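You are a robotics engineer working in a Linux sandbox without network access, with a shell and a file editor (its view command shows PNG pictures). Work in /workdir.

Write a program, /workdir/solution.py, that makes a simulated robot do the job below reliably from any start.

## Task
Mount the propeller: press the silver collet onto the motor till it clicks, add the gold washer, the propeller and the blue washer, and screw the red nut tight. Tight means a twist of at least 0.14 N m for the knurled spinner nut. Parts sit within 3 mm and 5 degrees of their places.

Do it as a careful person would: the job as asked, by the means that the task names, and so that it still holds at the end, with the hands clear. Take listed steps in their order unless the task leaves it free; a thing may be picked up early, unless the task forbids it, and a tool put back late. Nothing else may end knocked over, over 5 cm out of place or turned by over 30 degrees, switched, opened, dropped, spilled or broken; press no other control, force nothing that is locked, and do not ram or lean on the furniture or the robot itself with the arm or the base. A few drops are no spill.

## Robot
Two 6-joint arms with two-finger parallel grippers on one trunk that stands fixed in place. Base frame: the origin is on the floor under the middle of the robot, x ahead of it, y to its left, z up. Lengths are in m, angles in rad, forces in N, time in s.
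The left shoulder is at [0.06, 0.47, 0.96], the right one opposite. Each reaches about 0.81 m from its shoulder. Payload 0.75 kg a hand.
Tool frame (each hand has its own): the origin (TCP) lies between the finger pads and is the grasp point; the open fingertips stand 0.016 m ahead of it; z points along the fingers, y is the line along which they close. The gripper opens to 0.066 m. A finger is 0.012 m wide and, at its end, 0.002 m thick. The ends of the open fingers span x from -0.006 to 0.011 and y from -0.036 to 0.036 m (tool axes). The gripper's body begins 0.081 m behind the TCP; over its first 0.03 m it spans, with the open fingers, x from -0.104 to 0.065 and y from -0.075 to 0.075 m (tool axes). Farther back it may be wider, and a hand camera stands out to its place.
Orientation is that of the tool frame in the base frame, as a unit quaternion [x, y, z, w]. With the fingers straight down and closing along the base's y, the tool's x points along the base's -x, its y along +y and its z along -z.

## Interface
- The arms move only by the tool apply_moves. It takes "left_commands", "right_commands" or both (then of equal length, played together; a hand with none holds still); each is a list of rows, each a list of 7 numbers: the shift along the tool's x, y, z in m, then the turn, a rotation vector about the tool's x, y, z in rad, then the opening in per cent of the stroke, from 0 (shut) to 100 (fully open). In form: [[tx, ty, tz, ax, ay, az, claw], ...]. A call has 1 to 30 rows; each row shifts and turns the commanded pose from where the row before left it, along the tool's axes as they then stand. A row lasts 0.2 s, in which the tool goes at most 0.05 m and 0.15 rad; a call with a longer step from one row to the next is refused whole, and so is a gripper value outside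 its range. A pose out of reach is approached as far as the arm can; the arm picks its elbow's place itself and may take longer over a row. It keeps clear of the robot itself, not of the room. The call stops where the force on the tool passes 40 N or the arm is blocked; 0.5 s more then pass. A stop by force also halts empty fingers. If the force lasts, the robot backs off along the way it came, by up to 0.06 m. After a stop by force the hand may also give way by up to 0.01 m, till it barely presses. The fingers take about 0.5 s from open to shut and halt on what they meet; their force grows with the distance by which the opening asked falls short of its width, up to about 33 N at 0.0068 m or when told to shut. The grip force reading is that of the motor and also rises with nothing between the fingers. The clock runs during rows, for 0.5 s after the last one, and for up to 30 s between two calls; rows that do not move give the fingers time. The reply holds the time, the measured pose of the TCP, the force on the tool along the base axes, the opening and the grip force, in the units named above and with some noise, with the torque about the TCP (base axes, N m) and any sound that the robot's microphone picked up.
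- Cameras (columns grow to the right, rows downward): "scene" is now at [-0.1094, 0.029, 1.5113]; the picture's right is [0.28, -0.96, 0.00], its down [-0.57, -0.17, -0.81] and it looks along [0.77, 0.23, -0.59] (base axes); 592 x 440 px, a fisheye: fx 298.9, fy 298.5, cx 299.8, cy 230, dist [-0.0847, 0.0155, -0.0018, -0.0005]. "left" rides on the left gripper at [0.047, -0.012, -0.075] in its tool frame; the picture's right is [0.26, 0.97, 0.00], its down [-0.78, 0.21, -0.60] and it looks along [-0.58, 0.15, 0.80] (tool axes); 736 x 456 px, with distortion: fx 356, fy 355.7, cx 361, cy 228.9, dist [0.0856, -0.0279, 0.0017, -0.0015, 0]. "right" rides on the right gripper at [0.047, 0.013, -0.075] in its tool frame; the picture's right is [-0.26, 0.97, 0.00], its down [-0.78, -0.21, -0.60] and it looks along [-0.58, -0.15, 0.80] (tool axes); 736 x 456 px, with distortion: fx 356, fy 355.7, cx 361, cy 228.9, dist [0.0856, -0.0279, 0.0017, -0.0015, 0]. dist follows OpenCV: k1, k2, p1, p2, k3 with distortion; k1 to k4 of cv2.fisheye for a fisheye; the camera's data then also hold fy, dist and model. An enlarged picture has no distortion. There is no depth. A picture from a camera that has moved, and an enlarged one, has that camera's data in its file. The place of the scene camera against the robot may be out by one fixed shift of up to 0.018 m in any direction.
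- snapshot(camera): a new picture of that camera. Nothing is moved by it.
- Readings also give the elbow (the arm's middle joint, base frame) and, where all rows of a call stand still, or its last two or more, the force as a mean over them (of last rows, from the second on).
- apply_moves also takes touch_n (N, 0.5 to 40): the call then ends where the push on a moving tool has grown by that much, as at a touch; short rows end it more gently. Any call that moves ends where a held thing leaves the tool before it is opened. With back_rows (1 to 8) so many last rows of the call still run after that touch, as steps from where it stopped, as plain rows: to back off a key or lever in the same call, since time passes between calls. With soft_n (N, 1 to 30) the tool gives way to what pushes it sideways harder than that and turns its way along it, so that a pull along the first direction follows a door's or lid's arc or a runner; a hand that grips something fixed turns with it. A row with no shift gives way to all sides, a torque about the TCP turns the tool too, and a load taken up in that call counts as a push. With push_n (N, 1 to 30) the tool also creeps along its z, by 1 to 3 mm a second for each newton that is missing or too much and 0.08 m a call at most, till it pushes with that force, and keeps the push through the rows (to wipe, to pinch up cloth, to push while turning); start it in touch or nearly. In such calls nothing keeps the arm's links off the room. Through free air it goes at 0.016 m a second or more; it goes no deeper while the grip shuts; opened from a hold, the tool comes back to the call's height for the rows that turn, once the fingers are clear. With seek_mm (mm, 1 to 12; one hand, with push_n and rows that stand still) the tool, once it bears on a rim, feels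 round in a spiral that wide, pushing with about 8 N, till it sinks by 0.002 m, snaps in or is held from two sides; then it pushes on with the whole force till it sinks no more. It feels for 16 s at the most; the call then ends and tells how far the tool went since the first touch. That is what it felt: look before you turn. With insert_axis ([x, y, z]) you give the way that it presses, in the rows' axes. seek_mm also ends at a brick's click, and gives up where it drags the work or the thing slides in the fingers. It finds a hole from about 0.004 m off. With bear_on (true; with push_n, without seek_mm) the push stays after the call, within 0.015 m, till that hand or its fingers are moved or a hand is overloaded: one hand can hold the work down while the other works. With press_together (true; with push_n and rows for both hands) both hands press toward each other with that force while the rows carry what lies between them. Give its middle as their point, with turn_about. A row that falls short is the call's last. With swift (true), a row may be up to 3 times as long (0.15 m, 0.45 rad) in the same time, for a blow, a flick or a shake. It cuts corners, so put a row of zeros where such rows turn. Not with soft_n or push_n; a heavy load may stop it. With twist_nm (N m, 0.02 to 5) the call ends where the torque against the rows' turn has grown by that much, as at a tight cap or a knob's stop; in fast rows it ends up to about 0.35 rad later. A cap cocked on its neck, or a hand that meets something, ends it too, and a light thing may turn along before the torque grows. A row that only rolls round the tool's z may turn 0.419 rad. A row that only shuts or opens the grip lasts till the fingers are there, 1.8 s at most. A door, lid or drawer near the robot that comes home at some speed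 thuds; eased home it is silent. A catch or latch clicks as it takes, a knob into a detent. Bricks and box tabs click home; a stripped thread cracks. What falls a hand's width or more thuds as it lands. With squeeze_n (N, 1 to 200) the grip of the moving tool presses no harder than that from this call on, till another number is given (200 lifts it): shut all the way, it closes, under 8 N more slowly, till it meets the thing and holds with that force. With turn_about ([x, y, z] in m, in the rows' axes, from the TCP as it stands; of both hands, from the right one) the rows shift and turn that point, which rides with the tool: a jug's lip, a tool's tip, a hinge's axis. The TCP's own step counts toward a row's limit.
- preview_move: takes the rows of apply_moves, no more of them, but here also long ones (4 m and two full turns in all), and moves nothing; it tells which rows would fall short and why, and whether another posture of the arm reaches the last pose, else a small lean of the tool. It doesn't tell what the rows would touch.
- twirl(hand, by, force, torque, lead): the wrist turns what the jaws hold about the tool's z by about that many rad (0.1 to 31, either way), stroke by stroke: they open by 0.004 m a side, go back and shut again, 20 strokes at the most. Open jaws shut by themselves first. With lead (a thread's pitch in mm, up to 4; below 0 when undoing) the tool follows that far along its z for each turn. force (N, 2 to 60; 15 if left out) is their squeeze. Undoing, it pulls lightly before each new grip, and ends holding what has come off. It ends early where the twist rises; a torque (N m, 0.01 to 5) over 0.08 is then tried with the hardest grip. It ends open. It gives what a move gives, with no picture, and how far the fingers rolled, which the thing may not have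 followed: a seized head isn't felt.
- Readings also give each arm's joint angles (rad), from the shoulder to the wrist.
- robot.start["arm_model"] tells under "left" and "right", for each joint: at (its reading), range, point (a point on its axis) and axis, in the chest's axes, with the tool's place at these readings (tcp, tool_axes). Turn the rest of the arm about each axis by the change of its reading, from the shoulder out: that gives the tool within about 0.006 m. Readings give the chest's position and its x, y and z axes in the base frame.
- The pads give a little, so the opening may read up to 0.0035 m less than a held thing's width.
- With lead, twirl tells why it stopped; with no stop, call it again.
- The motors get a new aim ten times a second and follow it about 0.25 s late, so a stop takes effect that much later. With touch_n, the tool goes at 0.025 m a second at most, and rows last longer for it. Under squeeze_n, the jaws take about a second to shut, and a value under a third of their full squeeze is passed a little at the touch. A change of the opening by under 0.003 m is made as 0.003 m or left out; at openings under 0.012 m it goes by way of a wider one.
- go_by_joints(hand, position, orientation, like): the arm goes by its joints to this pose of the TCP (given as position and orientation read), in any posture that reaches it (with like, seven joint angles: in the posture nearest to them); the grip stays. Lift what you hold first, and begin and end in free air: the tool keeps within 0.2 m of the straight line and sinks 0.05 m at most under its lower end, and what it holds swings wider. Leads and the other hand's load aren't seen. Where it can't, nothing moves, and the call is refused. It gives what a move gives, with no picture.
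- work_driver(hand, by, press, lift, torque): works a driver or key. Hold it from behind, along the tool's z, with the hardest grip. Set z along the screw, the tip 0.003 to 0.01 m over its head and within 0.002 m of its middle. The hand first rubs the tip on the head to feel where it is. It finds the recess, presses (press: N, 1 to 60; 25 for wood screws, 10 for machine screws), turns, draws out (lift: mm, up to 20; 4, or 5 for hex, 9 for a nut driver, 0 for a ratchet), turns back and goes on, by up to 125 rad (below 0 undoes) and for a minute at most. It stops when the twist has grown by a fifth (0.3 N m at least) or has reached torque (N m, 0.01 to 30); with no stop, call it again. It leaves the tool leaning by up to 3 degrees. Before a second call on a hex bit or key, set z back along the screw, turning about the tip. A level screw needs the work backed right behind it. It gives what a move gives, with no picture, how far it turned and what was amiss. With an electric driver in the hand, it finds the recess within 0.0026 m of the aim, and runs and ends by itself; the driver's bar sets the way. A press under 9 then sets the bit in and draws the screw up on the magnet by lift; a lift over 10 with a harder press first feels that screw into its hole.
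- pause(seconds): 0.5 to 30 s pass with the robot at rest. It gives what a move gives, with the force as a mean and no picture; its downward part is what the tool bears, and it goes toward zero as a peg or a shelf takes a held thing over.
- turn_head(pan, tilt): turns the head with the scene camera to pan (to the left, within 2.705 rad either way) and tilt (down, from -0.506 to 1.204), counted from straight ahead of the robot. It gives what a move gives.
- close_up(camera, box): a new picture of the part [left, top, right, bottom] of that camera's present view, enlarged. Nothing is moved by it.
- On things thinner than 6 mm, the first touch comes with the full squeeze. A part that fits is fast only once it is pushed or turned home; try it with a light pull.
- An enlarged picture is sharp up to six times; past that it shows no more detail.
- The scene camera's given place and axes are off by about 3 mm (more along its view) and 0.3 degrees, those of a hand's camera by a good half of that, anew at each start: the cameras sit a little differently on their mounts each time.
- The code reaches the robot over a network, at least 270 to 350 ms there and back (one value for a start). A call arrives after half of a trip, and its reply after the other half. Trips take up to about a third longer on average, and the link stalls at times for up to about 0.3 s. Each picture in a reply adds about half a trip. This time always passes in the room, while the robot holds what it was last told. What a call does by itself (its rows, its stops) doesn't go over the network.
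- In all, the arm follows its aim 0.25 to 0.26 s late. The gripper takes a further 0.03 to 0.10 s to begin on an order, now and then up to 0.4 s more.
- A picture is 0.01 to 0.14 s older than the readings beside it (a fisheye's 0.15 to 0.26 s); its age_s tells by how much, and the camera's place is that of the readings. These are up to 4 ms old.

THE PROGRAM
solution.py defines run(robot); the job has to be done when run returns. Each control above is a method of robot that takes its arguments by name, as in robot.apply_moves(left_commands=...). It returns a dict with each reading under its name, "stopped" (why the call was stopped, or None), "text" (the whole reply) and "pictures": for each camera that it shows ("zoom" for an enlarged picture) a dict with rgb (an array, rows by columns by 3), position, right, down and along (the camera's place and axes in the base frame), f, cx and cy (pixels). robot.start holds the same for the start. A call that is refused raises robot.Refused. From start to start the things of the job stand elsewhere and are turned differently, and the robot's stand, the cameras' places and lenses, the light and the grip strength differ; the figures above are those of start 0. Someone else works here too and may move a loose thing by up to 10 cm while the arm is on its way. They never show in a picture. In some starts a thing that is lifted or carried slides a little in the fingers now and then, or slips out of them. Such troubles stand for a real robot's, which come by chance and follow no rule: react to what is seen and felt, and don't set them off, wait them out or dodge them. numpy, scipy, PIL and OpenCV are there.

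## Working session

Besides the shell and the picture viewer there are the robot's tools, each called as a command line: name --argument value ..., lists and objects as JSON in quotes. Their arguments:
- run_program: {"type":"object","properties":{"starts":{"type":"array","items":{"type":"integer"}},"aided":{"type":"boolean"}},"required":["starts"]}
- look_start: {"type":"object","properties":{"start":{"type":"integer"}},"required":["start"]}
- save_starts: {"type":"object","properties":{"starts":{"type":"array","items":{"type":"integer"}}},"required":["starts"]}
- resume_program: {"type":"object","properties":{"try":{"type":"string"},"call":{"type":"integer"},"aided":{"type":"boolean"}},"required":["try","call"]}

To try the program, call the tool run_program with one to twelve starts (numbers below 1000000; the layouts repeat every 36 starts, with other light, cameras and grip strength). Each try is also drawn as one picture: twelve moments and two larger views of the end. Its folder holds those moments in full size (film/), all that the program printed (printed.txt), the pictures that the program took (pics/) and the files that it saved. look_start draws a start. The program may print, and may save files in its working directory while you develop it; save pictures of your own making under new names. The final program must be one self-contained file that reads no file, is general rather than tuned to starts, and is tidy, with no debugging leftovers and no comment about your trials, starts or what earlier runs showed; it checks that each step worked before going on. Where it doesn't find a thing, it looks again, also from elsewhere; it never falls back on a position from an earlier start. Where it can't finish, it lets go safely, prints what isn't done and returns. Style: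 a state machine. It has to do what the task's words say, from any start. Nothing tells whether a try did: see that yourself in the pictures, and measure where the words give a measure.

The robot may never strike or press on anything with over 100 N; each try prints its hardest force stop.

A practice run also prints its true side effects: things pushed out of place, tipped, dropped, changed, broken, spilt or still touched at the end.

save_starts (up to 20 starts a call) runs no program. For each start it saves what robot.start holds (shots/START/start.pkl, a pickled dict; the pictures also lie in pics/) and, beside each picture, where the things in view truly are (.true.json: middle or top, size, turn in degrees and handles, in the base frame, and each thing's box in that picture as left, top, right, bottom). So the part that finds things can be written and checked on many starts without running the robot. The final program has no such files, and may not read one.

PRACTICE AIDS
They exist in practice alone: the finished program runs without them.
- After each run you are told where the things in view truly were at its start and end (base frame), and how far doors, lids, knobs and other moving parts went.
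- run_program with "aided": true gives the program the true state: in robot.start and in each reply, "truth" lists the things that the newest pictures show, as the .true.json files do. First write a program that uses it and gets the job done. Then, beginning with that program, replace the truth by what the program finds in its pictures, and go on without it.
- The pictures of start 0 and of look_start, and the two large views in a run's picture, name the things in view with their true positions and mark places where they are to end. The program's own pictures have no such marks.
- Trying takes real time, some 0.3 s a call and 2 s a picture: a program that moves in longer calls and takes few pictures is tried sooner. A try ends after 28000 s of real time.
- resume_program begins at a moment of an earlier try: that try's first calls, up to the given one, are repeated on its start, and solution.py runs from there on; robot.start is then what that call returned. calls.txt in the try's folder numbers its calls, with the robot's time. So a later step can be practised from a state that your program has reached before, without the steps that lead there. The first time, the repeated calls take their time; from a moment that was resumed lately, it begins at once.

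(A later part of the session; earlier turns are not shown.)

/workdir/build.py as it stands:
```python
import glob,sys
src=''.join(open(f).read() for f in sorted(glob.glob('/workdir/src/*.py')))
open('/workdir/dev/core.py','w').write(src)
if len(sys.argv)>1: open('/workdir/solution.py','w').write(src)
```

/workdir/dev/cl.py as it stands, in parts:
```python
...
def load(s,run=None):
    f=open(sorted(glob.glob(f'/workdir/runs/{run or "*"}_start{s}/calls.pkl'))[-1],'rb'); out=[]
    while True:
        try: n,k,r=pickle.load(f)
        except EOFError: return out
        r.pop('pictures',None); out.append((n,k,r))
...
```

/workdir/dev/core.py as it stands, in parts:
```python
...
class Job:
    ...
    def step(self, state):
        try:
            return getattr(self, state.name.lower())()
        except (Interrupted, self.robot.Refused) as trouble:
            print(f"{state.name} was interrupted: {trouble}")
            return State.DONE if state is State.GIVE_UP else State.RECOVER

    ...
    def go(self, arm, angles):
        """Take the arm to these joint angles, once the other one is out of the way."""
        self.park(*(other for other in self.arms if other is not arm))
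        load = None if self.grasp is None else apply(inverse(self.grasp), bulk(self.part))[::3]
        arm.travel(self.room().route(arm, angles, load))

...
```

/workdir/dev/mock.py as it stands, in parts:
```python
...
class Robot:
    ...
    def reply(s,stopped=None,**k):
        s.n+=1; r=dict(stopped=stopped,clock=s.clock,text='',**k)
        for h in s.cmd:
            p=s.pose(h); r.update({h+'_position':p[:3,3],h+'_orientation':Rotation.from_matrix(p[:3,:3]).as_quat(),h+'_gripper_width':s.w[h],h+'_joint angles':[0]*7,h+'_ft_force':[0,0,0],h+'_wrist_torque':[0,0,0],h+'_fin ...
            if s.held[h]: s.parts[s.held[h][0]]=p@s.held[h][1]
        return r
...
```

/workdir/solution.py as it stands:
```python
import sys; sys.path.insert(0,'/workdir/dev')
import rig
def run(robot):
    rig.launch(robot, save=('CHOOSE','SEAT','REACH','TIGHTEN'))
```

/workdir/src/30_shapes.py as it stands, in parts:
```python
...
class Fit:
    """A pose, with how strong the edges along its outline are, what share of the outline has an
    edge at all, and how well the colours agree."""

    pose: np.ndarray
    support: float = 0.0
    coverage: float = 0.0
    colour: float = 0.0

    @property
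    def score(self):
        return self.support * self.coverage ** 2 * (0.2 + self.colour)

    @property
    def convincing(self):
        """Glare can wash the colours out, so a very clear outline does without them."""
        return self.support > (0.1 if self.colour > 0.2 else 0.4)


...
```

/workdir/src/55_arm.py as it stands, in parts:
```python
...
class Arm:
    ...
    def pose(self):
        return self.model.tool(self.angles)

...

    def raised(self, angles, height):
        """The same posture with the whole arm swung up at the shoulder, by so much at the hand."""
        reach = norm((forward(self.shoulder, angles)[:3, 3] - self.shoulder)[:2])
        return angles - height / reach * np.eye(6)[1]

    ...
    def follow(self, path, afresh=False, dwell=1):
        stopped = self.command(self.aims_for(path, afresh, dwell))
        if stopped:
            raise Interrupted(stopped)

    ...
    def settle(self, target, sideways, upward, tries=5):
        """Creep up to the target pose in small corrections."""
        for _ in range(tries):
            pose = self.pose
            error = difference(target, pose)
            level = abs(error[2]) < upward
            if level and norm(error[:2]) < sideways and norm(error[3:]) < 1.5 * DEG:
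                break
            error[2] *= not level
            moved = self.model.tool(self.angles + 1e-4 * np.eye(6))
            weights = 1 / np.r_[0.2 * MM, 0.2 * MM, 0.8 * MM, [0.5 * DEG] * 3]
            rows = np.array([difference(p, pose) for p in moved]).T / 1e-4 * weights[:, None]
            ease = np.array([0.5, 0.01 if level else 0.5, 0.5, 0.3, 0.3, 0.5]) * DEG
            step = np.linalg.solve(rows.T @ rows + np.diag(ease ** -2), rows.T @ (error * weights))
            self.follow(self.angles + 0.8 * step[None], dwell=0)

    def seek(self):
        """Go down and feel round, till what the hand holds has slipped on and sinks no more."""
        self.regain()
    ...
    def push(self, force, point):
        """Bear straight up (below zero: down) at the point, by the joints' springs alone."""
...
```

```bash
cd /workdir; for f in runs/02[024]_start*/out.txt runs/019*/out.txt; do a=$(grep -m1 "tri gold" $f | grep -o "T\[.*\]"); b=$(grep "on_axis gold" $f | tail -1| grep -o "T\[.*\]"); case "$a" in *" t0 "*) ;; *) echo "$f $a $b $(grep -A0 'plan gold' $f | tail -1)";; esac; done; python3 - <<'E'
import json,glob
f=sorted(glob.glob('/workdir/shots/*/pics/*scene*.true.json'))
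for g in f[:40]:
    t=json.load(open(g)); t=t['things'] if isinstance(t,dict) else t
    for x in t:
        if x['name']=='drive washer' and x.get('tilt',0)>5: print(g,x)
E
```

```text
runs/020_start181/out.txt T[416 204 9 t11 y25.0] T[505 105 114 t0 y-26.0]    plan gold washer cost 0.0 left h 8.5 lean -30 sh 0.0 
runs/020_start185/out.txt T[361 184 12 t28 y44.0] T[405 55 114 t0 y-84.0]    plan gold washer cost 0.1 left h 8.5 lean -30 sh 0.0 
runs/020_start186/out.txt T[476 217 12 t26 y-59.0] T[505 155 114 t0 y7.0]    plan gold washer cost 0.2 left h 8.5 lean -20 sh 0.0 
runs/022_start197/out.txt T[411 -14 11 t18 y113.0] T[405 55 114 t0 y-172.0]    plan gold washer cost 1.3 right h 12.0 lean -40 sh 0.0 
runs/019_start145/out.txt T[416 204 9 t11 y25.0] T[505 105 114 t0 y-27.0]    plan gold washer cost 0.0 left h 8.5 lean -30 sh 0.0 
/workdir/shots/1/pics/000_scene.true.json {'name': 'drive washer', 'centre': [0.416, 0.204, 0.869], 'size': [0.028, 0.028, 0.013], 'yaw': 25.0, 'tilt': 11, 'foot_top_z': [0.86, 0.879], 'box': [245, 157, 256, 168]}
/workdir/shots/17/pics/000_scene.true.json {'name': 'drive washer', 'centre': [0.411, -0.014, 0.871], 'size': [0.028, 0.028, 0.013], 'yaw': 113.0, 'tilt': 18, 'foot_top_z': [0.859, 0.882], 'box': [320, 142, 333, 153]}
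/workdir/shots/5/pics/000_scene.true.json {'name': 'drive washer', 'centre': [0.361, 0.184, 0.872], 'size': [0.028, 0.028, 0.013], 'yaw': 44.0, 'tilt': 28, 'foot_top_z': [0.857, 0.888], 'box': [285, 133, 297, 141]}
/workdir/shots/6/pics/000_scene.true.json {'name': 'drive washer', 'centre': [0.476, 0.217, 0.872], 'size': [0.028, 0.028, 0.013], 'yaw': -59.0, 'tilt': 26, 'foot_top_z': [0.858, 0.887], 'box': [216, 281, 227, 291]}
```

```bash
cd /workdir; python3 - <<'E'
def sub(f,a,b):
    p='/workdir/src/'+f; s=open(p).read(); assert s.count(a)==1,(f,a,s.count(a)); open(p,'w').write(s.replace(a,b))
sub('55_arm.py','''    def raised(self, angles, height):''','''    @property
    def bears(self):
        """Whether the hand presses down on something."""
        return self.reply[self.side + "_ft_force"][2] > 9

    def raised(self, angles, height):''')
sub('55_arm.py','''        """Creep up to the target pose in small corrections."""''','''        """Creep up to the target pose in small corrections, but no lower than the hand can go."""''')
sub('55_arm.py','level = abs(error[2]) < upward\n','level = abs(error[2]) < upward or self.bears\n')
sub('55_arm.py','''            self.follow(self.angles + 0.8 * step[None], dwell=0)
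''','''            self.follow(self.angles + 0.8 * step[None], dwell=0)
        if self.bears:
            self.push(0, self.pose[:3, 3])
''')
E
python3 build.py; cat src/00_head.py src/20_view.py; sed -n 1,195p src/30_shapes.py
```

```text
"""Mount a propeller: collet, gold washer, propeller, blue washer and spinner nut.

The head camera maps the bench.  The grain of the bench top in that map tells where a hand
camera truly is, which calibrates the soft arms.  Parts are located by fitting their outlines
to the pictures, on the bench, in the fingers and on the motor.  A state machine takes each
part through finding, picking, aligning, seating and checking, and then screws the nut tight.

Lengths are in metres and angles in radians; poses are 4 x 4 matrices in the base frame.
"""
import collections
import enum
import itertools
from dataclasses import dataclass

import cv2
import numpy as np
from scipy.optimize import least_squares
from scipy.spatial.distance import cdist
from scipy.spatial.transform import Rotation

MM = 0.001
DEG = np.pi / 180
UP = np.array([0.0, 0.0, 1.0])
BENCH_Z = 0.86


# ---------------------------------------------------------------- pictures

class View:
    """A picture with its camera: pose (x right, y down, z ahead), lens and white balance."""

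    def __init__(self, rgb, pose, focal, centre, model=None, lens=None, wood=None):
        self.rgb, self.pose, self.model, self.lens = rgb, pose, model, lens
        self.focal, self.centre = np.asarray(focal, float), np.asarray(centre, float)
        self.wood = wood
        self.valid = None
        self.hand = None
        self.placed = True
        self.maps = {}

    @classmethod
    def of(cls, picture):
        axes = np.array([picture["right"], picture["down"], picture["along"]], float).T
        pose = frame(picture["position"], Rotation.from_matrix(axes).as_matrix())
        return cls(picture["rgb"], pose, (picture["f"], picture.get("fy", picture["f"])),
                   (picture["cx"], picture["cy"]), picture.get("model"), picture.get("dist"))

    @property
    def eye(self):
        return self.pose[:3, 3]

    def distort(self, x, y):
        if self.model == "fisheye":
            r = np.hypot(x, y) + 1e-12
            t = np.arctan(r)
            gain = t * np.polyval([*self.lens[3::-1], 1.0], t * t) / r
            return x * gain, y * gain
        if self.model:
            k1, k2, p1, p2, k3 = self.lens
            r2 = np.minimum(x * x + y * y, 2.5)
            gain = 1 + r2 * (k1 + r2 * (k2 + r2 * k3))
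            return (x * gain + 2 * p1 * x * y + p2 * (r2 + 2 * x * x),
                    y * gain + 2 * p2 * x * y + p1 * (r2 + 2 * y * y))
        return x, y

    def project(self, points):
        local = (np.asarray(points) - self.eye) @ self.pose[:3, :3]
        depth = np.maximum(local[..., 2], 1e-4)
        plane = self.distort(local[..., 0] / depth, local[..., 1] / depth)
        return np.stack(plane, -1) * self.focal + self.centre

    def contains(self, pixels, margin=2):
        height, width = self.rgb.shape[:2]
        return ((pixels >= margin) & (pixels < (width - margin, height - margin))).all(-1)

    def off_centre(self, point):
        return np.abs(self.project(point) / self.rgb.shape[1::-1] - 0.5).max()

    def pixel_size(self, point):
        return ((point - self.eye) @ self.pose[:3, 2]) / self.focal[0]

    def from_above(self, corner, size, step):
        """This picture as a camera at the same place would take it looking straight down.

        Rows run along x and columns along y of the bench top, from `corner` on.
        """
        focal = (self.eye[2] - BENCH_Z) / step
        axes = np.array([[0.0, 1.0, 0.0], [1.0, 0.0, 0.0], [0.0, 0.0, -1.0]])
        centre = ((self.eye[:2] - corner) / step)[::-1]
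        cells = grid(np.arange(size[0]), np.arange(size[1])) * step + corner
        pixels = self.project(np.c_[cells, np.full(len(cells), BENCH_Z)])
        pixels = pixels.reshape(*size, 2).astype(np.float32)
        top = View(cv2.remap(self.rgb, pixels, None, cv2.INTER_LINEAR), frame(self.eye, axes),
                   (focal, focal), centre, wood=self.wood)
        top.valid = self.contains(pixels)
        return top

    def reduced(self, size, point):
        """The same view with pixels that have at least this size at the point."""
        factor = max(size / self.pixel_size(point), 1)
        rgb = cv2.resize(self.rgb, None, fx=1 / factor, fy=1 / factor, interpolation=cv2.INTER_AREA)
        small = View(rgb, self.pose, self.focal / factor, (self.centre + 0.5) / factor - 0.5,
                     self.model, self.lens, self.wood)
        small.hand = self.hand
        return small

    def tones(self):
        """Log brightness, log red/green and log green/blue of each pixel."""
        logs = np.log(cv2.GaussianBlur(self.rgb.astype(np.float32), (0, 0), 0.8) + 4)
        return np.dstack([logs.max(2), logs[..., 0] - logs[..., 1], logs[..., 1] - logs[..., 2]])

    def find_wood(self):
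        """The tone of the bench top, which serves as this camera's white balance."""
        tones = self.tones()[::3, ::3].reshape(-1, 3)
        brown = ((tones > (3.8, 0.08, 0.12)) & (tones < (5.54, 0.6, 0.8))).all(1)
        return np.median(tones[brown], 0) if brown.sum() > 500 else None

    def colour(self, name):
        """How well each pixel fits the named colour, from 0 to 1."""
        if name not in self.maps:
            tones = self.tones() - np.float32(self.wood)
            low, high, soft = (np.float32(x) for x in COLOURS[name])
            fit = np.clip(1 + np.minimum(tones - low, high - tones) / soft, 0, 1).min(2)
            if name == "shiny":
                fit *= self.glitter(tones[..., 0])
            self.maps[name] = fit if self.valid is None else fit * self.valid
        return self.maps[name]

    def glitter(self, light):
        """How much the brightness varies over a few millimetres, from 0 to 1."""
        size = np.clip(1.2 * MM * self.focal[0] / max(self.eye[2] - BENCH_Z, 0.1), 1, 10)
        detail = np.abs(light - cv2.GaussianBlur(light, (0, 0), 1.5 * size))
        return np.clip(cv2.GaussianBlur(detail, (0, 0), size) / 0.06 - 0.3, 0, 1)

    def edges(self):
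        """Edge strength from 0 to 1 for each of eight edge directions, a little spread out."""
        if "edges" not in self.maps:
            image = cv2.GaussianBlur(self.rgb.astype(np.float32), (0, 0), 0.7)
            level = cv2.GaussianBlur(image, (0, 0), 2.5) + 12
            across, down = (contrast(cv2.Sobel(image, -1, *d) / 8 / level) for d in ((1, 0), (0, 1)))
            xx, yy, xy = ((a * b).sum(2) for a, b in ((across, across), (down, down), (across, down)))
            strength, direction = np.sqrt(xx + yy), np.arctan2(2 * xy, xx - yy)
            strength = strength / (strength + 0.08)
            layers = []
            for k in range(8):
                layer = strength * np.maximum(np.cos(direction - k * np.pi / 4), 0) ** 2
                layer = cv2.GaussianBlur(cv2.dilate(layer, np.ones((2, 2))), (0, 0), 0.8)
                layers.append(layer)
            self.maps["edges"] = np.array(layers)
        return self.maps["edges"]


def contrast(change):
    """A relative change of colour, weighted so that hue counts for more than shade."""
    shade = change.mean(-1, keepdims=True)
    return 0.5 * shade + 1.5 * (change - shade)


TYPICAL_WOOD = np.array([4.9, 0.24, 0.33])
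# Ranges of brightness, red/green and green/blue (logs, relative to the wood), and their softness.
COLOURS = {
    "wood": ((-1.2, -0.06, -0.1), (0.7, 0.06, 0.1), (0.2, 0.04, 0.06)),
    "red": ((-1.3, 0.45, -0.7), (1.5, 4.0, 0.15), (0.3, 0.2, 0.2)),
    "gold": ((-1.3, -0.25, 0.45), (1.5, 0.25, 4.0), (0.3, 0.1, 0.2)),
    "blue": ((-1.3, -4.0, -2.0), (1.5, -0.75, -0.75), (0.3, 0.2, 0.15)),
    "orange": ((-0.3, 0.17, 0.1), (1.5, 0.7, 0.9), (0.3, 0.08, 0.1)),
    "grey": ((-1.2, -0.6, -0.65), (0.3, -0.25, -0.28), (0.3, 0.1, 0.1)),
    "silver": ((-0.4, -0.5, -0.6), (1.5, -0.15, -0.15), (0.4, 0.1, 0.1)),
    "shiny": ((-0.9, -0.5, -0.6), (1.5, -0.03, -0.03), (0.4, 0.1, 0.1)),
    "black": ((-4.0, -0.6, -0.7), (-1.1, 0.2, 0.1), (0.3, 0.2, 0.2)),
}


# ---------------------------------------------------------------- shapes and outline fitting

class Shape:
    """A turned part.  Its z axis points up once it is mounted; its origin is at its base.

    The profile lists (radius, height, sharp) in mm, outward along the base and then upward.
    Marks are further points (x, y, z in mm) by colour that help to tell it from other things.
    """

    CELL = 0.25 * MM

    def __init__(self, name, colour, profile, marks=None):
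        self.name, self.colour = name, colour
        self.profile = np.array([p[:2] for p in profile], float) * MM
        self.sharp = np.array([bool(p[2]) for p in profile])
        self.radius, self.height = self.profile.max(0)
        self.middle = np.array([0.0, 0.0, self.height / 2])
        self.marks = {c: np.array(points, float) * MM for c, points in (marks or {}).items()}
        size = (np.array([self.height, self.radius]) / self.CELL).astype(int) + 6
        section = np.zeros(size + (0, 4), np.uint8)
        corners = (self.profile / self.CELL + (4, 2)).round().astype(np.int32)
        corners[self.profile[:, 0] == 0, 0] = 0
        cv2.fillPoly(section, [corners], 1)
        self.section = cv2.erode(section, np.ones((3, 3)))[:, 4:] > 0
        self.skin = self.surface(max(self.radius / 3.5, 2.5 * MM))

    def holds(self, points):
        """Which of these points, in the shape's own frame, lie inside it."""
        rows = np.clip(points[..., 2] / self.CELL + 2.5, 0, self.section.shape[0] - 1)
        columns = np.hypot(points[..., 0], points[..., 1]) / self.CELL + 0.5
        columns = np.minimum(columns, self.section.shape[1] - 1)
        return self.section[rows.astype(int), columns.astype(int)]

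    def faces(self, step):
        """Rings (radius, height) that cover the surface, with the outward normal of each."""
        starts, runs = self.profile[:-1], np.diff(self.profile, axis=0)
        counts = np.maximum(1, np.rint(norm(runs) / step)).astype(int)
        face = np.repeat(np.arange(len(runs)), counts)
        share = (np.arange(len(face)) - (np.cumsum(counts) - counts)[face] + 0.5) / counts[face]
        return starts[face] + share[:, None] * runs[face], unit(runs[:, ::-1] * (1, -1))[face]

    def surface(self, step):
        """Points all over the surface, and their normals."""
        points, normals = [], []
        for (radius, height), (out, up) in zip(*self.faces(step)):
            count = max(4, int(2 * np.pi * radius / step))
            points.append(ring(radius, height, count))
            normals.append(ring(out, up, count))
        return np.vstack(points), np.vstack(normals)

    def outline(self, eye, step):
        """Points on rims and silhouettes as seen from `eye`, and the directions across them."""
        points, normals = [], []
        for radius, height in self.profile[self.sharp]:
            rim = ring(radius, height, max(12, int(2 * np.pi * radius / step)))
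            points.append(rim)
            normals.append(unit(rim * (1, 1, 0) * (height - eye[2]) - np.outer((rim - eye)[:, :2] * rim[:, :2] @ (1, 1), UP)))
        (radius, height), (out, up) = (columns.T for columns in self.faces(step))
        cosine = (out * radius - up * (eye[2] - height)) / (out * norm(eye[:2]) + 1e-12)
        grazed = np.abs(cosine) < 1
        for side in (-1, 1):
            turn = np.arctan2(eye[1], eye[0]) + side * np.arccos(np.clip(cosine, -1, 1))
            points.append(np.c_[radius * np.cos(turn), radius * np.sin(turn), height][grazed])
            normals.append(np.c_[out * np.cos(turn), out * np.sin(turn), up][grazed])
        return np.vstack(points), np.vstack(normals)


def ring(radius, height, count):
    turn = (np.arange(count) + 0.5) * 2 * np.pi / count
    return np.c_[radius * np.cos(turn), radius * np.sin(turn), np.full(count, height)]


UNMOVED = np.zeros((1, 3))
SIGHT_LINE = np.geomspace(0.4 * MM, 60 * MM, 22)[:, None, None]
FAR_SIGHT_LINE = np.arange(50 * MM, 260 * MM, 12 * MM)[:, None, None]


def visible(view, points, solids):
    """Which points the view shows, past the given (shape, pose) solids and the hand."""
    towards = unit(view.eye - points)
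    line = points + SIGHT_LINE * towards
    seen = view.contains(view.project(points), 4)
    for shape, pose in solids:
        seen &= ~shape.holds(apply(inverse(pose), line)).any(0)
    if view.hand:
        tool, width = view.hand
        seen &= finger_gap(in_frames(tool, line), width, width).min(0) > 0.8 * MM
        if norm(view.eye - tool[:3, 3]) > 0.3:
            seen &= body_gap(in_frames(tool, points + FAR_SIGHT_LINE * towards)).min(0) > 0
    return seen


def seen_outline(view, shape, pose, step, others=()):
    points, normals = shape.outline(apply(inverse(pose), view.eye), step)
    points, normals = apply(pose, points), normals @ pose[:3, :3].T
    seen = visible(view, points, [(shape, pose), *others])
    return points[seen], normals[seen]


def look_up(view, image, points, shifts=UNMOVED, layers=0):
    """Values of a map (in the given layers) at the points, for each shift of the points."""
    height, width = image.shape[-2:]
    axes = view.pose[:3, :3] * (*view.focal, 1)
    own, moves = np.float32((points - view.eye) @ axes), np.float32(shifts @ axes)
    x, y, depth = (own[:, k] + moves[:, k, None] for k in range(3))
    column = np.clip(x / depth + np.float32(view.centre[0] + 0.5), 0, width - 1).astype(np.int32)
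    row = np.clip(y / depth + np.float32(view.centre[1] + 0.5), 0, height - 1).astype(np.int32)
    return image.ravel()[(layers * height + row) * width + column]


def halo(view, shape, pose):
    """Points that appear a little outside the shape's silhouette."""
    middle = apply(pose, shape.middle)
    ray = unit(middle - view.eye)
    side = unit(np.cross(ray, view.pose[:3, 1]))
    plane = np.array([side, np.cross(ray, side)])
    flat = (apply(pose, shape.skin[0]) - middle) @ plane.T
    directions = ring(1, 0, 24)[:, :2]
    outermost = flat[np.argmax(directions @ flat.T, 1)]
    hull = outermost + 5.5 * MM * directions
    return middle + np.vstack([hull, *(hull + t * (np.roll(hull, 1, 0) - hull) for t in (0.33, 0.67))]) @ plane


def colour_score(view, shape, pose, shifts, others=()):
    """How much the shape's visible parts show their colours and its surroundings do not."""
    points, normals = apply(pose, shape.skin[0]), shape.skin[1] @ pose[:3, :3].T
    facing = points[np.sum(normals * unit(view.eye - points), 1) > 0.35]
    groups = [(shape.colour, facing[::len(facing) // 40 + 1])]
    groups += [(colour, apply(pose, marks)) for colour, marks in shape.marks.items()]
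    groups = [(c, p[visible(view, p, [(shape, pose), *others])]) for c, p in groups]
    scores = [look_up(view, view.colour(c), p, shifts).mean(1) for c, p in groups if len(p)]
    if not scores:
        return np.zeros(len(shifts))
    outside = look_up(view, view.colour(shape.colour), halo(view, shape, pose)[::2], shifts).mean(1)
    return np.mean(scores, 0) * (1 - outside)


def scan(view, shape, pose, shifts, others=(), colourless=0.2):
    """How well the view agrees with the shape at this pose moved by each of the shifts."""
    points, normals = seen_outline(view, shape, pose, 3 * MM, others)
    if len(points) < 8:
        return np.zeros(len(shifts))
    across = view.project(points + MM * normals) - view.project(points)
    layers = np.rint(np.arctan2(across[:, 1], across[:, 0]) * 8 / np.pi).astype(np.int32) % 8
    edges = look_up(view, view.edges(), points, shifts, layers).mean(1)
    return edges * (colourless + colour_score(view, shape, pose, shifts, others))


class Edges:
    """The edge strength across a shape's outline, sampled in one or more views."""

    SAMPLES = 41

    def __init__(self, views, shape, pose, reach, others):
        self.offsets = np.linspace(-reach, reach, self.SAMPLES)
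        centre = apply(pose, shape.middle)
        rows, strengths, pixels = [np.zeros((0, 6))], [np.zeros((0, self.SAMPLES))], [[]]
        for view in views:
            pixel = view.pixel_size(centre)
            step = max(1.2 * MM, 3 * pixel)
            points, normals = seen_outline(view, shape, pose, step, others)
            if len(points):
                strengths.append(self.sample(view, points, normals, step, pixel))
                rows.append(np.c_[normals, np.cross(points - pose[:3, 3], normals)])
                pixels.append(np.full(len(points), pixel))
        self.jacobian, self.strength = np.vstack(rows), np.vstack(strengths)
        self.noise = 0.1 * MM + 0.4 * np.concatenate(pixels)

    def sample(self, view, points, normals, step, pixel):
        along = unit(np.cross(normals, points - view.eye))
        spacing = self.offsets[1] - self.offsets[0]
        lines = points[:, None] + self.offsets[:, None] * normals[:, None]
        colours = np.mean([cv2.remap(view.rgb, view.project(lines + t * step * along[:, None])
                                     .astype(np.float32), None, cv2.INTER_LINEAR,
                                     borderMode=cv2.BORDER_REPLICATE)
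                           for t in (-0.4, -0.2, 0, 0.2, 0.4)], 0, dtype=np.float32)
        width = max(0.8 * pixel / spacing, 0.6)
        sharp, level = (cv2.GaussianBlur(colours, (0, 1), sigma, borderType=cv2.BORDER_REPLICATE)
                        for sigma in (width, 5 * width))
        strength = norm(contrast(np.gradient(sharp, axis=1) * 2 * width / (level + 12)))
        return strength / (strength + 0.06)

    def best_step(self, spread, rng):
        """The step of the pose, among many tried at random, that puts most of it on edges."""
        strength = self.strength - self.strength.mean(1, keepdims=True)
        strength = np.pad(strength.astype(np.float32), ((0, 0), (1, 1)))
        spacing, index = self.offsets[1] - self.offsets[0], np.arange(len(strength))
        best, scale = np.zeros(6), 1.0
        for blur in (2.0, 1.5, 1.0, 0.6):
            smooth = cv2.GaussianBlur(strength, (0, 1), blur)
            draws = best + scale * rng.standard_normal((900, 6)) * rng.random((900, 1)) ** 0.5
            draws[0] = best
            slots = draws @ (self.jacobian @ spread).T / spacing + self.SAMPLES / 2 + 1
```

```bash
cd /workdir; sed -n '1,/^def in_fingers/p' src/38_search.py; cat src/40_bench.py src/50_kinematics.py; python3 -m pyflakes dev/core.py; awk 'length>110' dev/core.py | wc -l; awk 'length>100' dev/core.py | wc -l
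```

```text
# ---------------------------------------------------------------- searching for parts

def lying(shape, tilt, height, turns):
    """Poses of the shape with its axis tilted from the upright and its middle at this height."""
    return list(frame(height * UP) @ spin(2, np.array(turns) * DEG) @ spin(1, tilt * DEG) @ frame(-shape.middle))


# The ways in which a thing may rest on the bench, as poses with its middle over the origin.
RESTING = {
    MOTOR: [np.eye(4)],
    COLLET: [np.eye(4), *lying(COLLET, 96, 6 * MM, range(0, 360, 12))],
    GOLD: [np.eye(4), *lying(GOLD, 90, GOLD.radius, range(0, 180, 15))],
    PROPELLER: list(spin(2, np.arange(0, 180, 3) * DEG)),
    BLUE: [np.eye(4)],
    NUT: [np.eye(4), *lying(NUT, 90, NUT.radius, range(0, 360, 12))],
}
# The same for things that lie partly or wholly on something else.
PROPPED = {
    COLLET: [*lying(COLLET, 84, 9 * MM, range(0, 360, 12)), *lying(COLLET, 109, 10 * MM, range(0, 360, 12))],
    GOLD: lying(GOLD, 22, 11 * MM, range(0, 360, 45)),
    BLUE: [frame(PEG_SEAT * UP)],
    NUT: [*lying(NUT, 104, 15 * MM, range(0, 360, 12)), *lying(NUT, 20, 23 * MM, range(0, 360, 45))],
}
PLATE = np.array([42, 55, 8]) * MM


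def lies_down(pose):
    return abs(pose[2, 2]) < 0.5


def turned(pose, turn, point):
    """The pose turned by this rotation vector about the point."""
    return frame(point, rot(turn)) @ frame(-point) @ pose


def search(view, shape, spots, count=4):
    """The likeliest resting poses of the shape over the given spots (x, y), the best first."""
    resting = RESTING[shape] + (PROPPED[shape] if shape in (GOLD, BLUE) else [])
    spots = np.c_[spots, np.full(len(spots), BENCH_Z)]
    blur = 0.4 * shape.radius / view.pixel_size(spots.mean(0))
    tinted = cv2.GaussianBlur(view.colour(shape.colour), (0, 0), blur)
    spots = spots[look_up(view, tinted, apply(resting[-1], [shape.middle]), spots)[:, 0] > 0.15]
    if shape is PROPELLER:
        spots = spots[between_tips(view, spots)]
    side = 0.2 * (view.eye[2] - BENCH_Z)
    cells, found = np.floor(spots[:, :2] / side) @ (1000, 1), []
    for cell in np.unique(cells):
        group = spots[cells == cell]
        centre = group.mean(0)
        scores = np.array([scan(view, shape, shifted(pose, centre), group - centre) for pose in resting])
        for _ in range(2):
            k, i = np.unravel_index(scores.argmax(), scores.shape)
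            found.append((scores[k, i], shifted(resting[k], group[i])))
            scores[:, norm(group - group[i]) < 15 * MM] = 0
    best = []
    for score, pose in sorted(found, key=lambda entry: -entry[0]):
        if score > 0 and all(norm(apply(pose, shape.middle) - apply(p, shape.middle)) > 8 * MM for p in best):
            best.append(pose)
    return best[:count]


def between_tips(view, spots):
    """Which spots have something orange at the distance of a blade's tip."""
    orange = cv2.GaussianBlur(view.colour("orange"), (0, 0), 2)
    tips = look_up(view, orange, ring(116 * MM, 6 * MM, 90), spots)
    return tips.max(1, initial=0) > 0.6


def headroom(shape, pose, motor, shifts=UNMOVED):
    """How high the part, moved by each of the shifts, is over the bench or the stand's plate."""
    points = apply(pose, shape.skin[0]) - motor[:3, 3]
    points = points[points[:, 2] < points[:, 2].min() + PLATE[2]]
    x, y, z = (np.float32(points[:, k]) + np.float32(shifts[:, k, None]) for k in range(3))
    on_plate = (np.abs(x) < PLATE[0] - 2 * MM) & (np.abs(y) < PLATE[1] - 2 * MM)
    return (z - PLATE[2] * on_plate).min(1)


def laid_down(shape, pose):
    """The pose on the bare bench that is most like this one."""
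    axis = pose[:2, 0 if shape is PROPELLER else 2]
    spot = frame((*apply(pose, shape.middle)[:2], BENCH_Z))
    return spot @ spin(2, np.arctan2(axis[1], axis[0])) @ RESTING[shape][int(lies_down(pose))]


def shortlist(views, shape, poses, shifts, motor, others, count):
    """Each pose moved by the shift that suits it best in the views; only the best few of them."""
    found = []
    for pose in poses:
        scores = sum(scan(view, shape, pose, shifts, others, colourless=0.8) for view in views)
        scores *= headroom(shape, pose, motor, shifts) > -2 * MM
        for _ in range(2):
            best = shifts[scores.argmax()]
            found.append((scores.max(), shifted(pose, best)))
            scores[norm(shifts - best) < 5 * MM] = 0
    return [pose for _, pose in sorted(found, key=lambda entry: -entry[0])[:count]]


def triangulate(views, shape, lead, motor, others):
    """The pose of a part that the first view shows near the lead, given a second from elsewhere."""
    middle = apply(lead, shape.middle)
    ray = (views[0].eye - middle) / (views[0].eye - middle)[2]
    if shape is PROPELLER:
        poses, reach = [laid_down(shape, lead)], 4 * MM
    else:
        poses = [shifted(pose, (*middle[:2], BENCH_Z)) for pose in RESTING[shape] + PROPPED[shape]]
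        poses = [shifted(p, (apply(p, shape.middle) - middle)[2] * ray * (1, 1, 0)) for p in poses]
        reach = max(shape.height / 2, 12 * MM)
    shifts = grid(span(reach, 2 * MM), span(reach, 2 * MM), [0])
    shifts = np.vstack([shifts + rise * ray for rise in np.arange(0, 16 * MM, 2.5 * MM)])
    coarse, fine = ([view.reduced(size * MM, middle) for view in views] for size in (0.8, 0.45))
    poses = shortlist(coarse, shape, poses, shifts, motor, others, 20)
    poses = [turned(pose, turn * UP, apply(pose, shape.middle))
             for pose in poses for turn in (span(4 * DEG, 4 * DEG) if lies_down(pose) else [0])]
    poses = shortlist(fine, shape, poses, grid(*[span(1.4 * MM, 0.7 * MM)] * 3), motor, others, 4)

    def merit(found):
        return found.score * (headroom(shape, found.pose, motor)[0] > -2 * MM)

    spread = leeway(1, {GOLD: 8, PROPELLER: 1.5, BLUE: 1.5}.get(shape, 5))
    best = max((fit(views, shape, pose, spread, others) for pose in poses), key=merit)
    flat = fit(views, shape, laid_down(shape, best.pose), leeway((1.5, 1.5, 0.3), (0.5, 0.5, 4)), others)
    if merit(flat) > 0.85 * merit(best):
        best = flat
    found = judge(views[1:], shape, best.pose, others) if merit(best) > 0 else Fit(lead)
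    found.pose = shifted(found.pose, max(-headroom(shape, found.pose, motor)[0], 0) * UP)
    return found


def in_fingers(views, shape, pose, tool, others):


# ---------------------------------------------------------------- the map of the bench

def on_bench(pose, rays):
    """Where rays, given in a camera's axes, meet the bench top (x, y)."""
    rays = rays @ pose[:3, :3].T
    return pose[:2, 3] + rays[:, :2] * ((BENCH_Z - pose[2, 3]) / rays[:, 2:])


def rays_to(pose, spots):
    return apply(inverse(pose), np.c_[spots, np.full(len(spots), BENCH_Z)])


def grain(top):
    """The fine pattern of the bare wood in a view from above, and where the wood is bare."""
    bare = cv2.erode((top.colour("wood") > 0.5).astype(np.float32), np.ones((7, 7)))

    def blur(image, sigma):
        return (cv2.GaussianBlur(image * bare, (0, 0), sigma)
                / (cv2.GaussianBlur(bare, (0, 0), sigma) + 1e-4))

    light = np.log(top.rgb.sum(2, dtype=np.float32) + 3)
    detail = blur(light, 0.9) - blur(light, 4)
    return np.clip(detail / (np.sqrt(blur(detail ** 2, 5)) + 0.003), -2, 2) * bare, bare


class BenchMap:
    """The head camera's enlarged pictures, joined into one view from above."""

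    CORNER = np.array([0.15, -0.55])
    SIZE = (700, 1200)

    def __init__(self, tiles):
        self.tiles = tiles
        self.camera = tiles[0].pose
        self.grain = np.zeros(self.SIZE, np.float32)
        bare, count = np.zeros_like(self.grain), np.zeros_like(self.grain)
        colours = np.zeros(self.SIZE + (3,), np.float32)
        for tile in tiles:
            self.top = tile.from_above(self.CORNER, self.SIZE, MM)
            pattern, weight = grain(self.top)
            self.grain += pattern
            bare += weight
            colours += self.top.rgb * self.top.valid[..., None]
            count += self.top.valid
        self.grain /= np.maximum(bare, 1)
        self.bare = bare > 0
        self.top.rgb = (colours / np.maximum(count, 1)[..., None]).astype(np.uint8)
        self.top.valid, self.top.maps = count > 0, {}

    def cell(self, points):
        cells = np.rint((np.asarray(points)[..., :2] - self.CORNER) / MM).astype(int)
        return np.clip(cells, 0, np.array(self.SIZE) - 1)

    def match(self, view, half, reach, stride):
        """Patches of grain in the view: their rays, and their places on the map."""
        low, high = self.cell(view.eye - 0.36), self.cell(view.eye + 0.36)
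        if (high - low).min() < 60:
            return np.zeros((0, 3)), np.zeros((0, 2))
        corner = self.CORNER + low * MM
        pattern, bare = grain(view.from_above(corner, high - low, MM))
        side = 2 * half + 1
        share = cv2.blur(bare, (side, side))
        known = np.pad(self.grain, reach + half)[low[0]:, low[1]:]
        found = []
        for i, j in grid(*(np.arange(half, n - half, stride) for n in high - low)):
            if share[i, j] < 0.7:
                continue
            patch = pattern[i - half:i + half + 1, j - half:j + half + 1]
            window = known[i:i + side + 2 * reach, j:j + side + 2 * reach]
            likeness = cv2.matchTemplate(window, patch, cv2.TM_CCORR) / patch.size
            a, b = np.unravel_index(likeness.argmax(), likeness.shape)
            if 0 < a < 2 * reach and 0 < b < 2 * reach and likeness[a, b] > 0.12:
                found.append((i, j, i + a - reach + summit(*likeness[a - 1:a + 2, b]),
                              j + b - reach + summit(*likeness[a, b - 1:b + 2])))
        found = np.reshape(found, (-1, 4)) * MM + np.tile(corner, 2)
        return rays_to(view.pose, found[:, :2]), found[:, 2:]

    def place(self, view, rough):
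        """Correct the view's pose by the grain; gives the matches that agree, or None."""
        start = view.pose
        stages = [(16, 50, 20, 1.0)] * rough + [(12, 8, 16, 0.5), (10, 3, 12, 0.3)]
        for half, reach, stride, tolerance in stages:
            rays, spots = self.match(view, half, reach, stride)
            if reach > 10 and len(spots):
                agree = consensus(on_bench(view.pose, rays), spots)
                rays, spots = rays[agree], spots[agree]
            if len(spots) < 6:
                view.pose = start
                return None
            pose = view.pose

            def misfit(step):
                errors = (on_bench(nudged(pose, step), rays) - spots) / (tolerance * MM)
                return np.r_[errors.ravel(), step[:3] / 0.02, step[3:] / 0.08]

            step = least_squares(misfit, np.zeros(6), loss="cauchy", x_scale=[MM] * 3 + [0.005] * 3).x
            view.pose = nudged(pose, step)
        agree = norm(on_bench(view.pose, rays) - spots) < 0.6 * MM
        if agree.sum() < max(25, 0.4 * len(spots)):
            view.pose = start
            return None
        return rays[agree], spots[agree]


def summit(before, at, after):
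    return 0.5 * (before - after) / (before - 2 * at + after - 1e-9)


def consensus(expected, spots):
    """The largest group of matches that are displaced alike."""
    shift, apart = spots - expected, norm(expected[:, None] - expected)
    alike = norm(shift[:, None] - shift) < 1.5 * MM + 0.1 * apart
    neighbours = (alike & (apart < 0.08)).sum(1)
    return alike[neighbours.argmax()] & (neighbours >= 3)


# ---------------------------------------------------------------- kinematics and calibration

UPPER_ARM, FOREARM, HAND_LENGTH = 0.3059, 0.3, 0.1997
JOINT_LOW = np.array([-2.9, -1.5, 0.22, -2.9, 0.25, -2.95])
JOINT_HIGH = np.array([2.9, 1.35, 2.6, 2.9, 1.98, 2.95])


def links(shoulder, angles):
    """Elbow and wrist positions and the tool's pose for (a stack of) joint angles."""
    a = np.moveaxis(angles, -1, 0)
    elbow = frame(shoulder) @ spin(2, a[0]) @ spin(1, a[1]) @ frame(UPPER_ARM * UP)
    wrist = elbow @ spin(1, a[2]) @ frame(FOREARM * UP)
    tool = wrist @ spin(2, a[3]) @ spin(1, a[4]) @ spin(2, a[5]) @ frame(HAND_LENGTH * UP)
    return elbow[..., :3, 3], wrist[..., :3, 3], tool


def forward(shoulder, angles):
    return links(shoulder, angles)[2]


def solve(shoulder, tool):
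    """Joint angles, elbow up, for (a stack of) tool poses; a straight elbow if out of reach."""
    x, y, z = np.moveaxis(tool[..., :3, 3] - HAND_LENGTH * tool[..., :3, 2] - shoulder, -1, 0)
    cosine = (x * x + y * y + z * z - UPPER_ARM ** 2 - FOREARM ** 2) / (2 * UPPER_ARM * FOREARM)
    waist, elbow = np.arctan2(y, x), np.arccos(np.clip(cosine, -1, 1))
    pitch = (np.arctan2(np.hypot(x, y), z)
             - np.arctan2(FOREARM * np.sin(elbow), UPPER_ARM + FOREARM * np.cos(elbow)))
    w = spin(1, -pitch - elbow) @ spin(2, -waist) @ tool
    return np.stack([waist, pitch, elbow, np.arctan2(w[..., 1, 2], w[..., 0, 2]),
                     np.arccos(np.clip(w[..., 2, 2], -1, 1)),
                     np.arctan2(w[..., 2, 1], -w[..., 2, 0])], -1)


def slack(angles):
    """How far the joints are from the nearest end of their working range."""
    return np.minimum(angles - JOINT_LOW, JOINT_HIGH - angles).min(-1)


class ArmModel:
    """Where the hand truly is, given the joint readings.

    Its errors are six joint offsets, a shift and turn of the camera on its mount and a shift
    of the shoulder.  What the newest picture still shows beyond these is kept as `rest`.
    """

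    PRIOR = np.r_[[1.5 * DEG] * 3, [3.5 * DEG] * 3, [1.2 * MM] * 3, [0.2 * DEG] * 3, [0.7 * MM] * 3]
    LOOSE = np.r_[PRIOR[:12], [4 * MM] * 3]
    NOISE = np.r_[[0.3 * MM] * 3, [0.08 * DEG] * 3]

    def __init__(self, shoulder, mount):
        self.shoulder, self.mount = shoulder, mount
        self.errors, self.rest = np.zeros(15), np.zeros(6)
        self.sightings = []

    def camera_with(self, errors, angles):
        tool = forward(self.shoulder + errors[12:], angles + errors[:6])
        return tool @ nudged(self.mount, errors[6:12])

    def tool(self, angles):
        tool = forward(self.shoulder + self.errors[12:], angles + self.errors[:6])
        return frame(tool[..., :3, 3] + self.rest[:3], rot(self.rest[3:]) @ tool[..., :3, :3])

    def camera(self, angles):
        return self.tool(angles) @ nudged(self.mount, self.errors[6:12])

    def angles(self, tool):
        """The joint readings at which the hand is truly at this pose."""
        tool = frame(tool[..., :3, 3] - self.rest[:3], rot(-self.rest[3:]) @ tool[..., :3, :3])
        return solve(self.shoulder + self.errors[12:], tool) - self.errors[:6]

    def room(self, angles):
        """The joints' slack, as read and in truth."""
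        return np.minimum(slack(angles), (angles + self.errors[:6] - JOINT_LOW)[..., [2, 4]].min(-1))

    def learn(self, angles, camera):
        """Take in one more sighting of the camera's true pose."""
        self.sightings.append((angles, camera))
        readings, seen = (np.array(column) for column in zip(*self.sightings[-40:]))

        def misfit(scaled):
            cameras = self.camera_with(scaled * self.LOOSE, readings)
            turns = rotvec(cameras[:, :3, :3] @ np.swapaxes(seen[:, :3, :3], 1, 2))
            gaps = np.c_[cameras[:, :3, 3] - seen[:, :3, 3], turns]
            return np.r_[(gaps / self.NOISE).ravel(), scaled]

        self.errors = least_squares(misfit, self.errors / self.LOOSE, loss="soft_l1",
                                    f_scale=2, max_nfev=12).x * self.LOOSE
        self.rest = np.zeros(6)
        tool = camera @ inverse(nudged(self.mount, self.errors[6:12]))
        self.rest = difference(tool, self.tool(angles))


HEAD_PRIOR = np.r_[[10 * MM] * 3, [0.3 * DEG] * 3]


def calibrate(head, models, shots):
    """Solve for the head camera's error and the arms' errors together.

    Each shot is (model, joint readings, located pose, rays of the hand camera, the same spots
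    as rays of the head camera).  Gives the head camera's correction and each shot's pose.
    """
    shots = [(m, q, pose, a[::len(a) // 60 + 1], b[::len(a) // 60 + 1]) for m, q, pose, a, b in shots]
    first = 6 + 15 * len(models)

    def unpack(x):
        errors = x[6:first].reshape(-1, 15) * ArmModel.PRIOR
        poses = [nudged(shot[2], step * ArmModel.NOISE) for shot, step in zip(shots, x[first:].reshape(-1, 6))]
        return x[:6] * HEAD_PRIOR, errors, poses

    def misfit(x):
        correction, errors, poses = unpack(x)
        true_head, terms = nudged(head, correction), [x[:first]]
        for (model, angles, _, own, theirs), pose in zip(shots, poses):
            terms.append((on_bench(pose, own) - on_bench(true_head, theirs)).ravel() / (0.25 * MM))
            expected = model.camera_with(errors[models.index(model)], angles)
            terms.append(difference(pose, expected) / ArmModel.NOISE)
        return np.concatenate(terms)

    result = least_squares(misfit, np.zeros(first + 6 * len(shots)), method="lm", max_nfev=600)
    correction, errors, poses = unpack(result.x)
    for model, own in zip(models, errors):
        model.errors = own
    return correction, poses
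11
54
python3.13: No module named pyflakes
```

```bash
cd /workdir; python3 build.py x; python3 -c "import solution; print('ok')"; wc -l solution.py; cp solution.py dev/sol_v1.py; rm -rf runs/00[0-9]_* runs/01[0-8]_*
```

```text
ok
2309 solution.py
```

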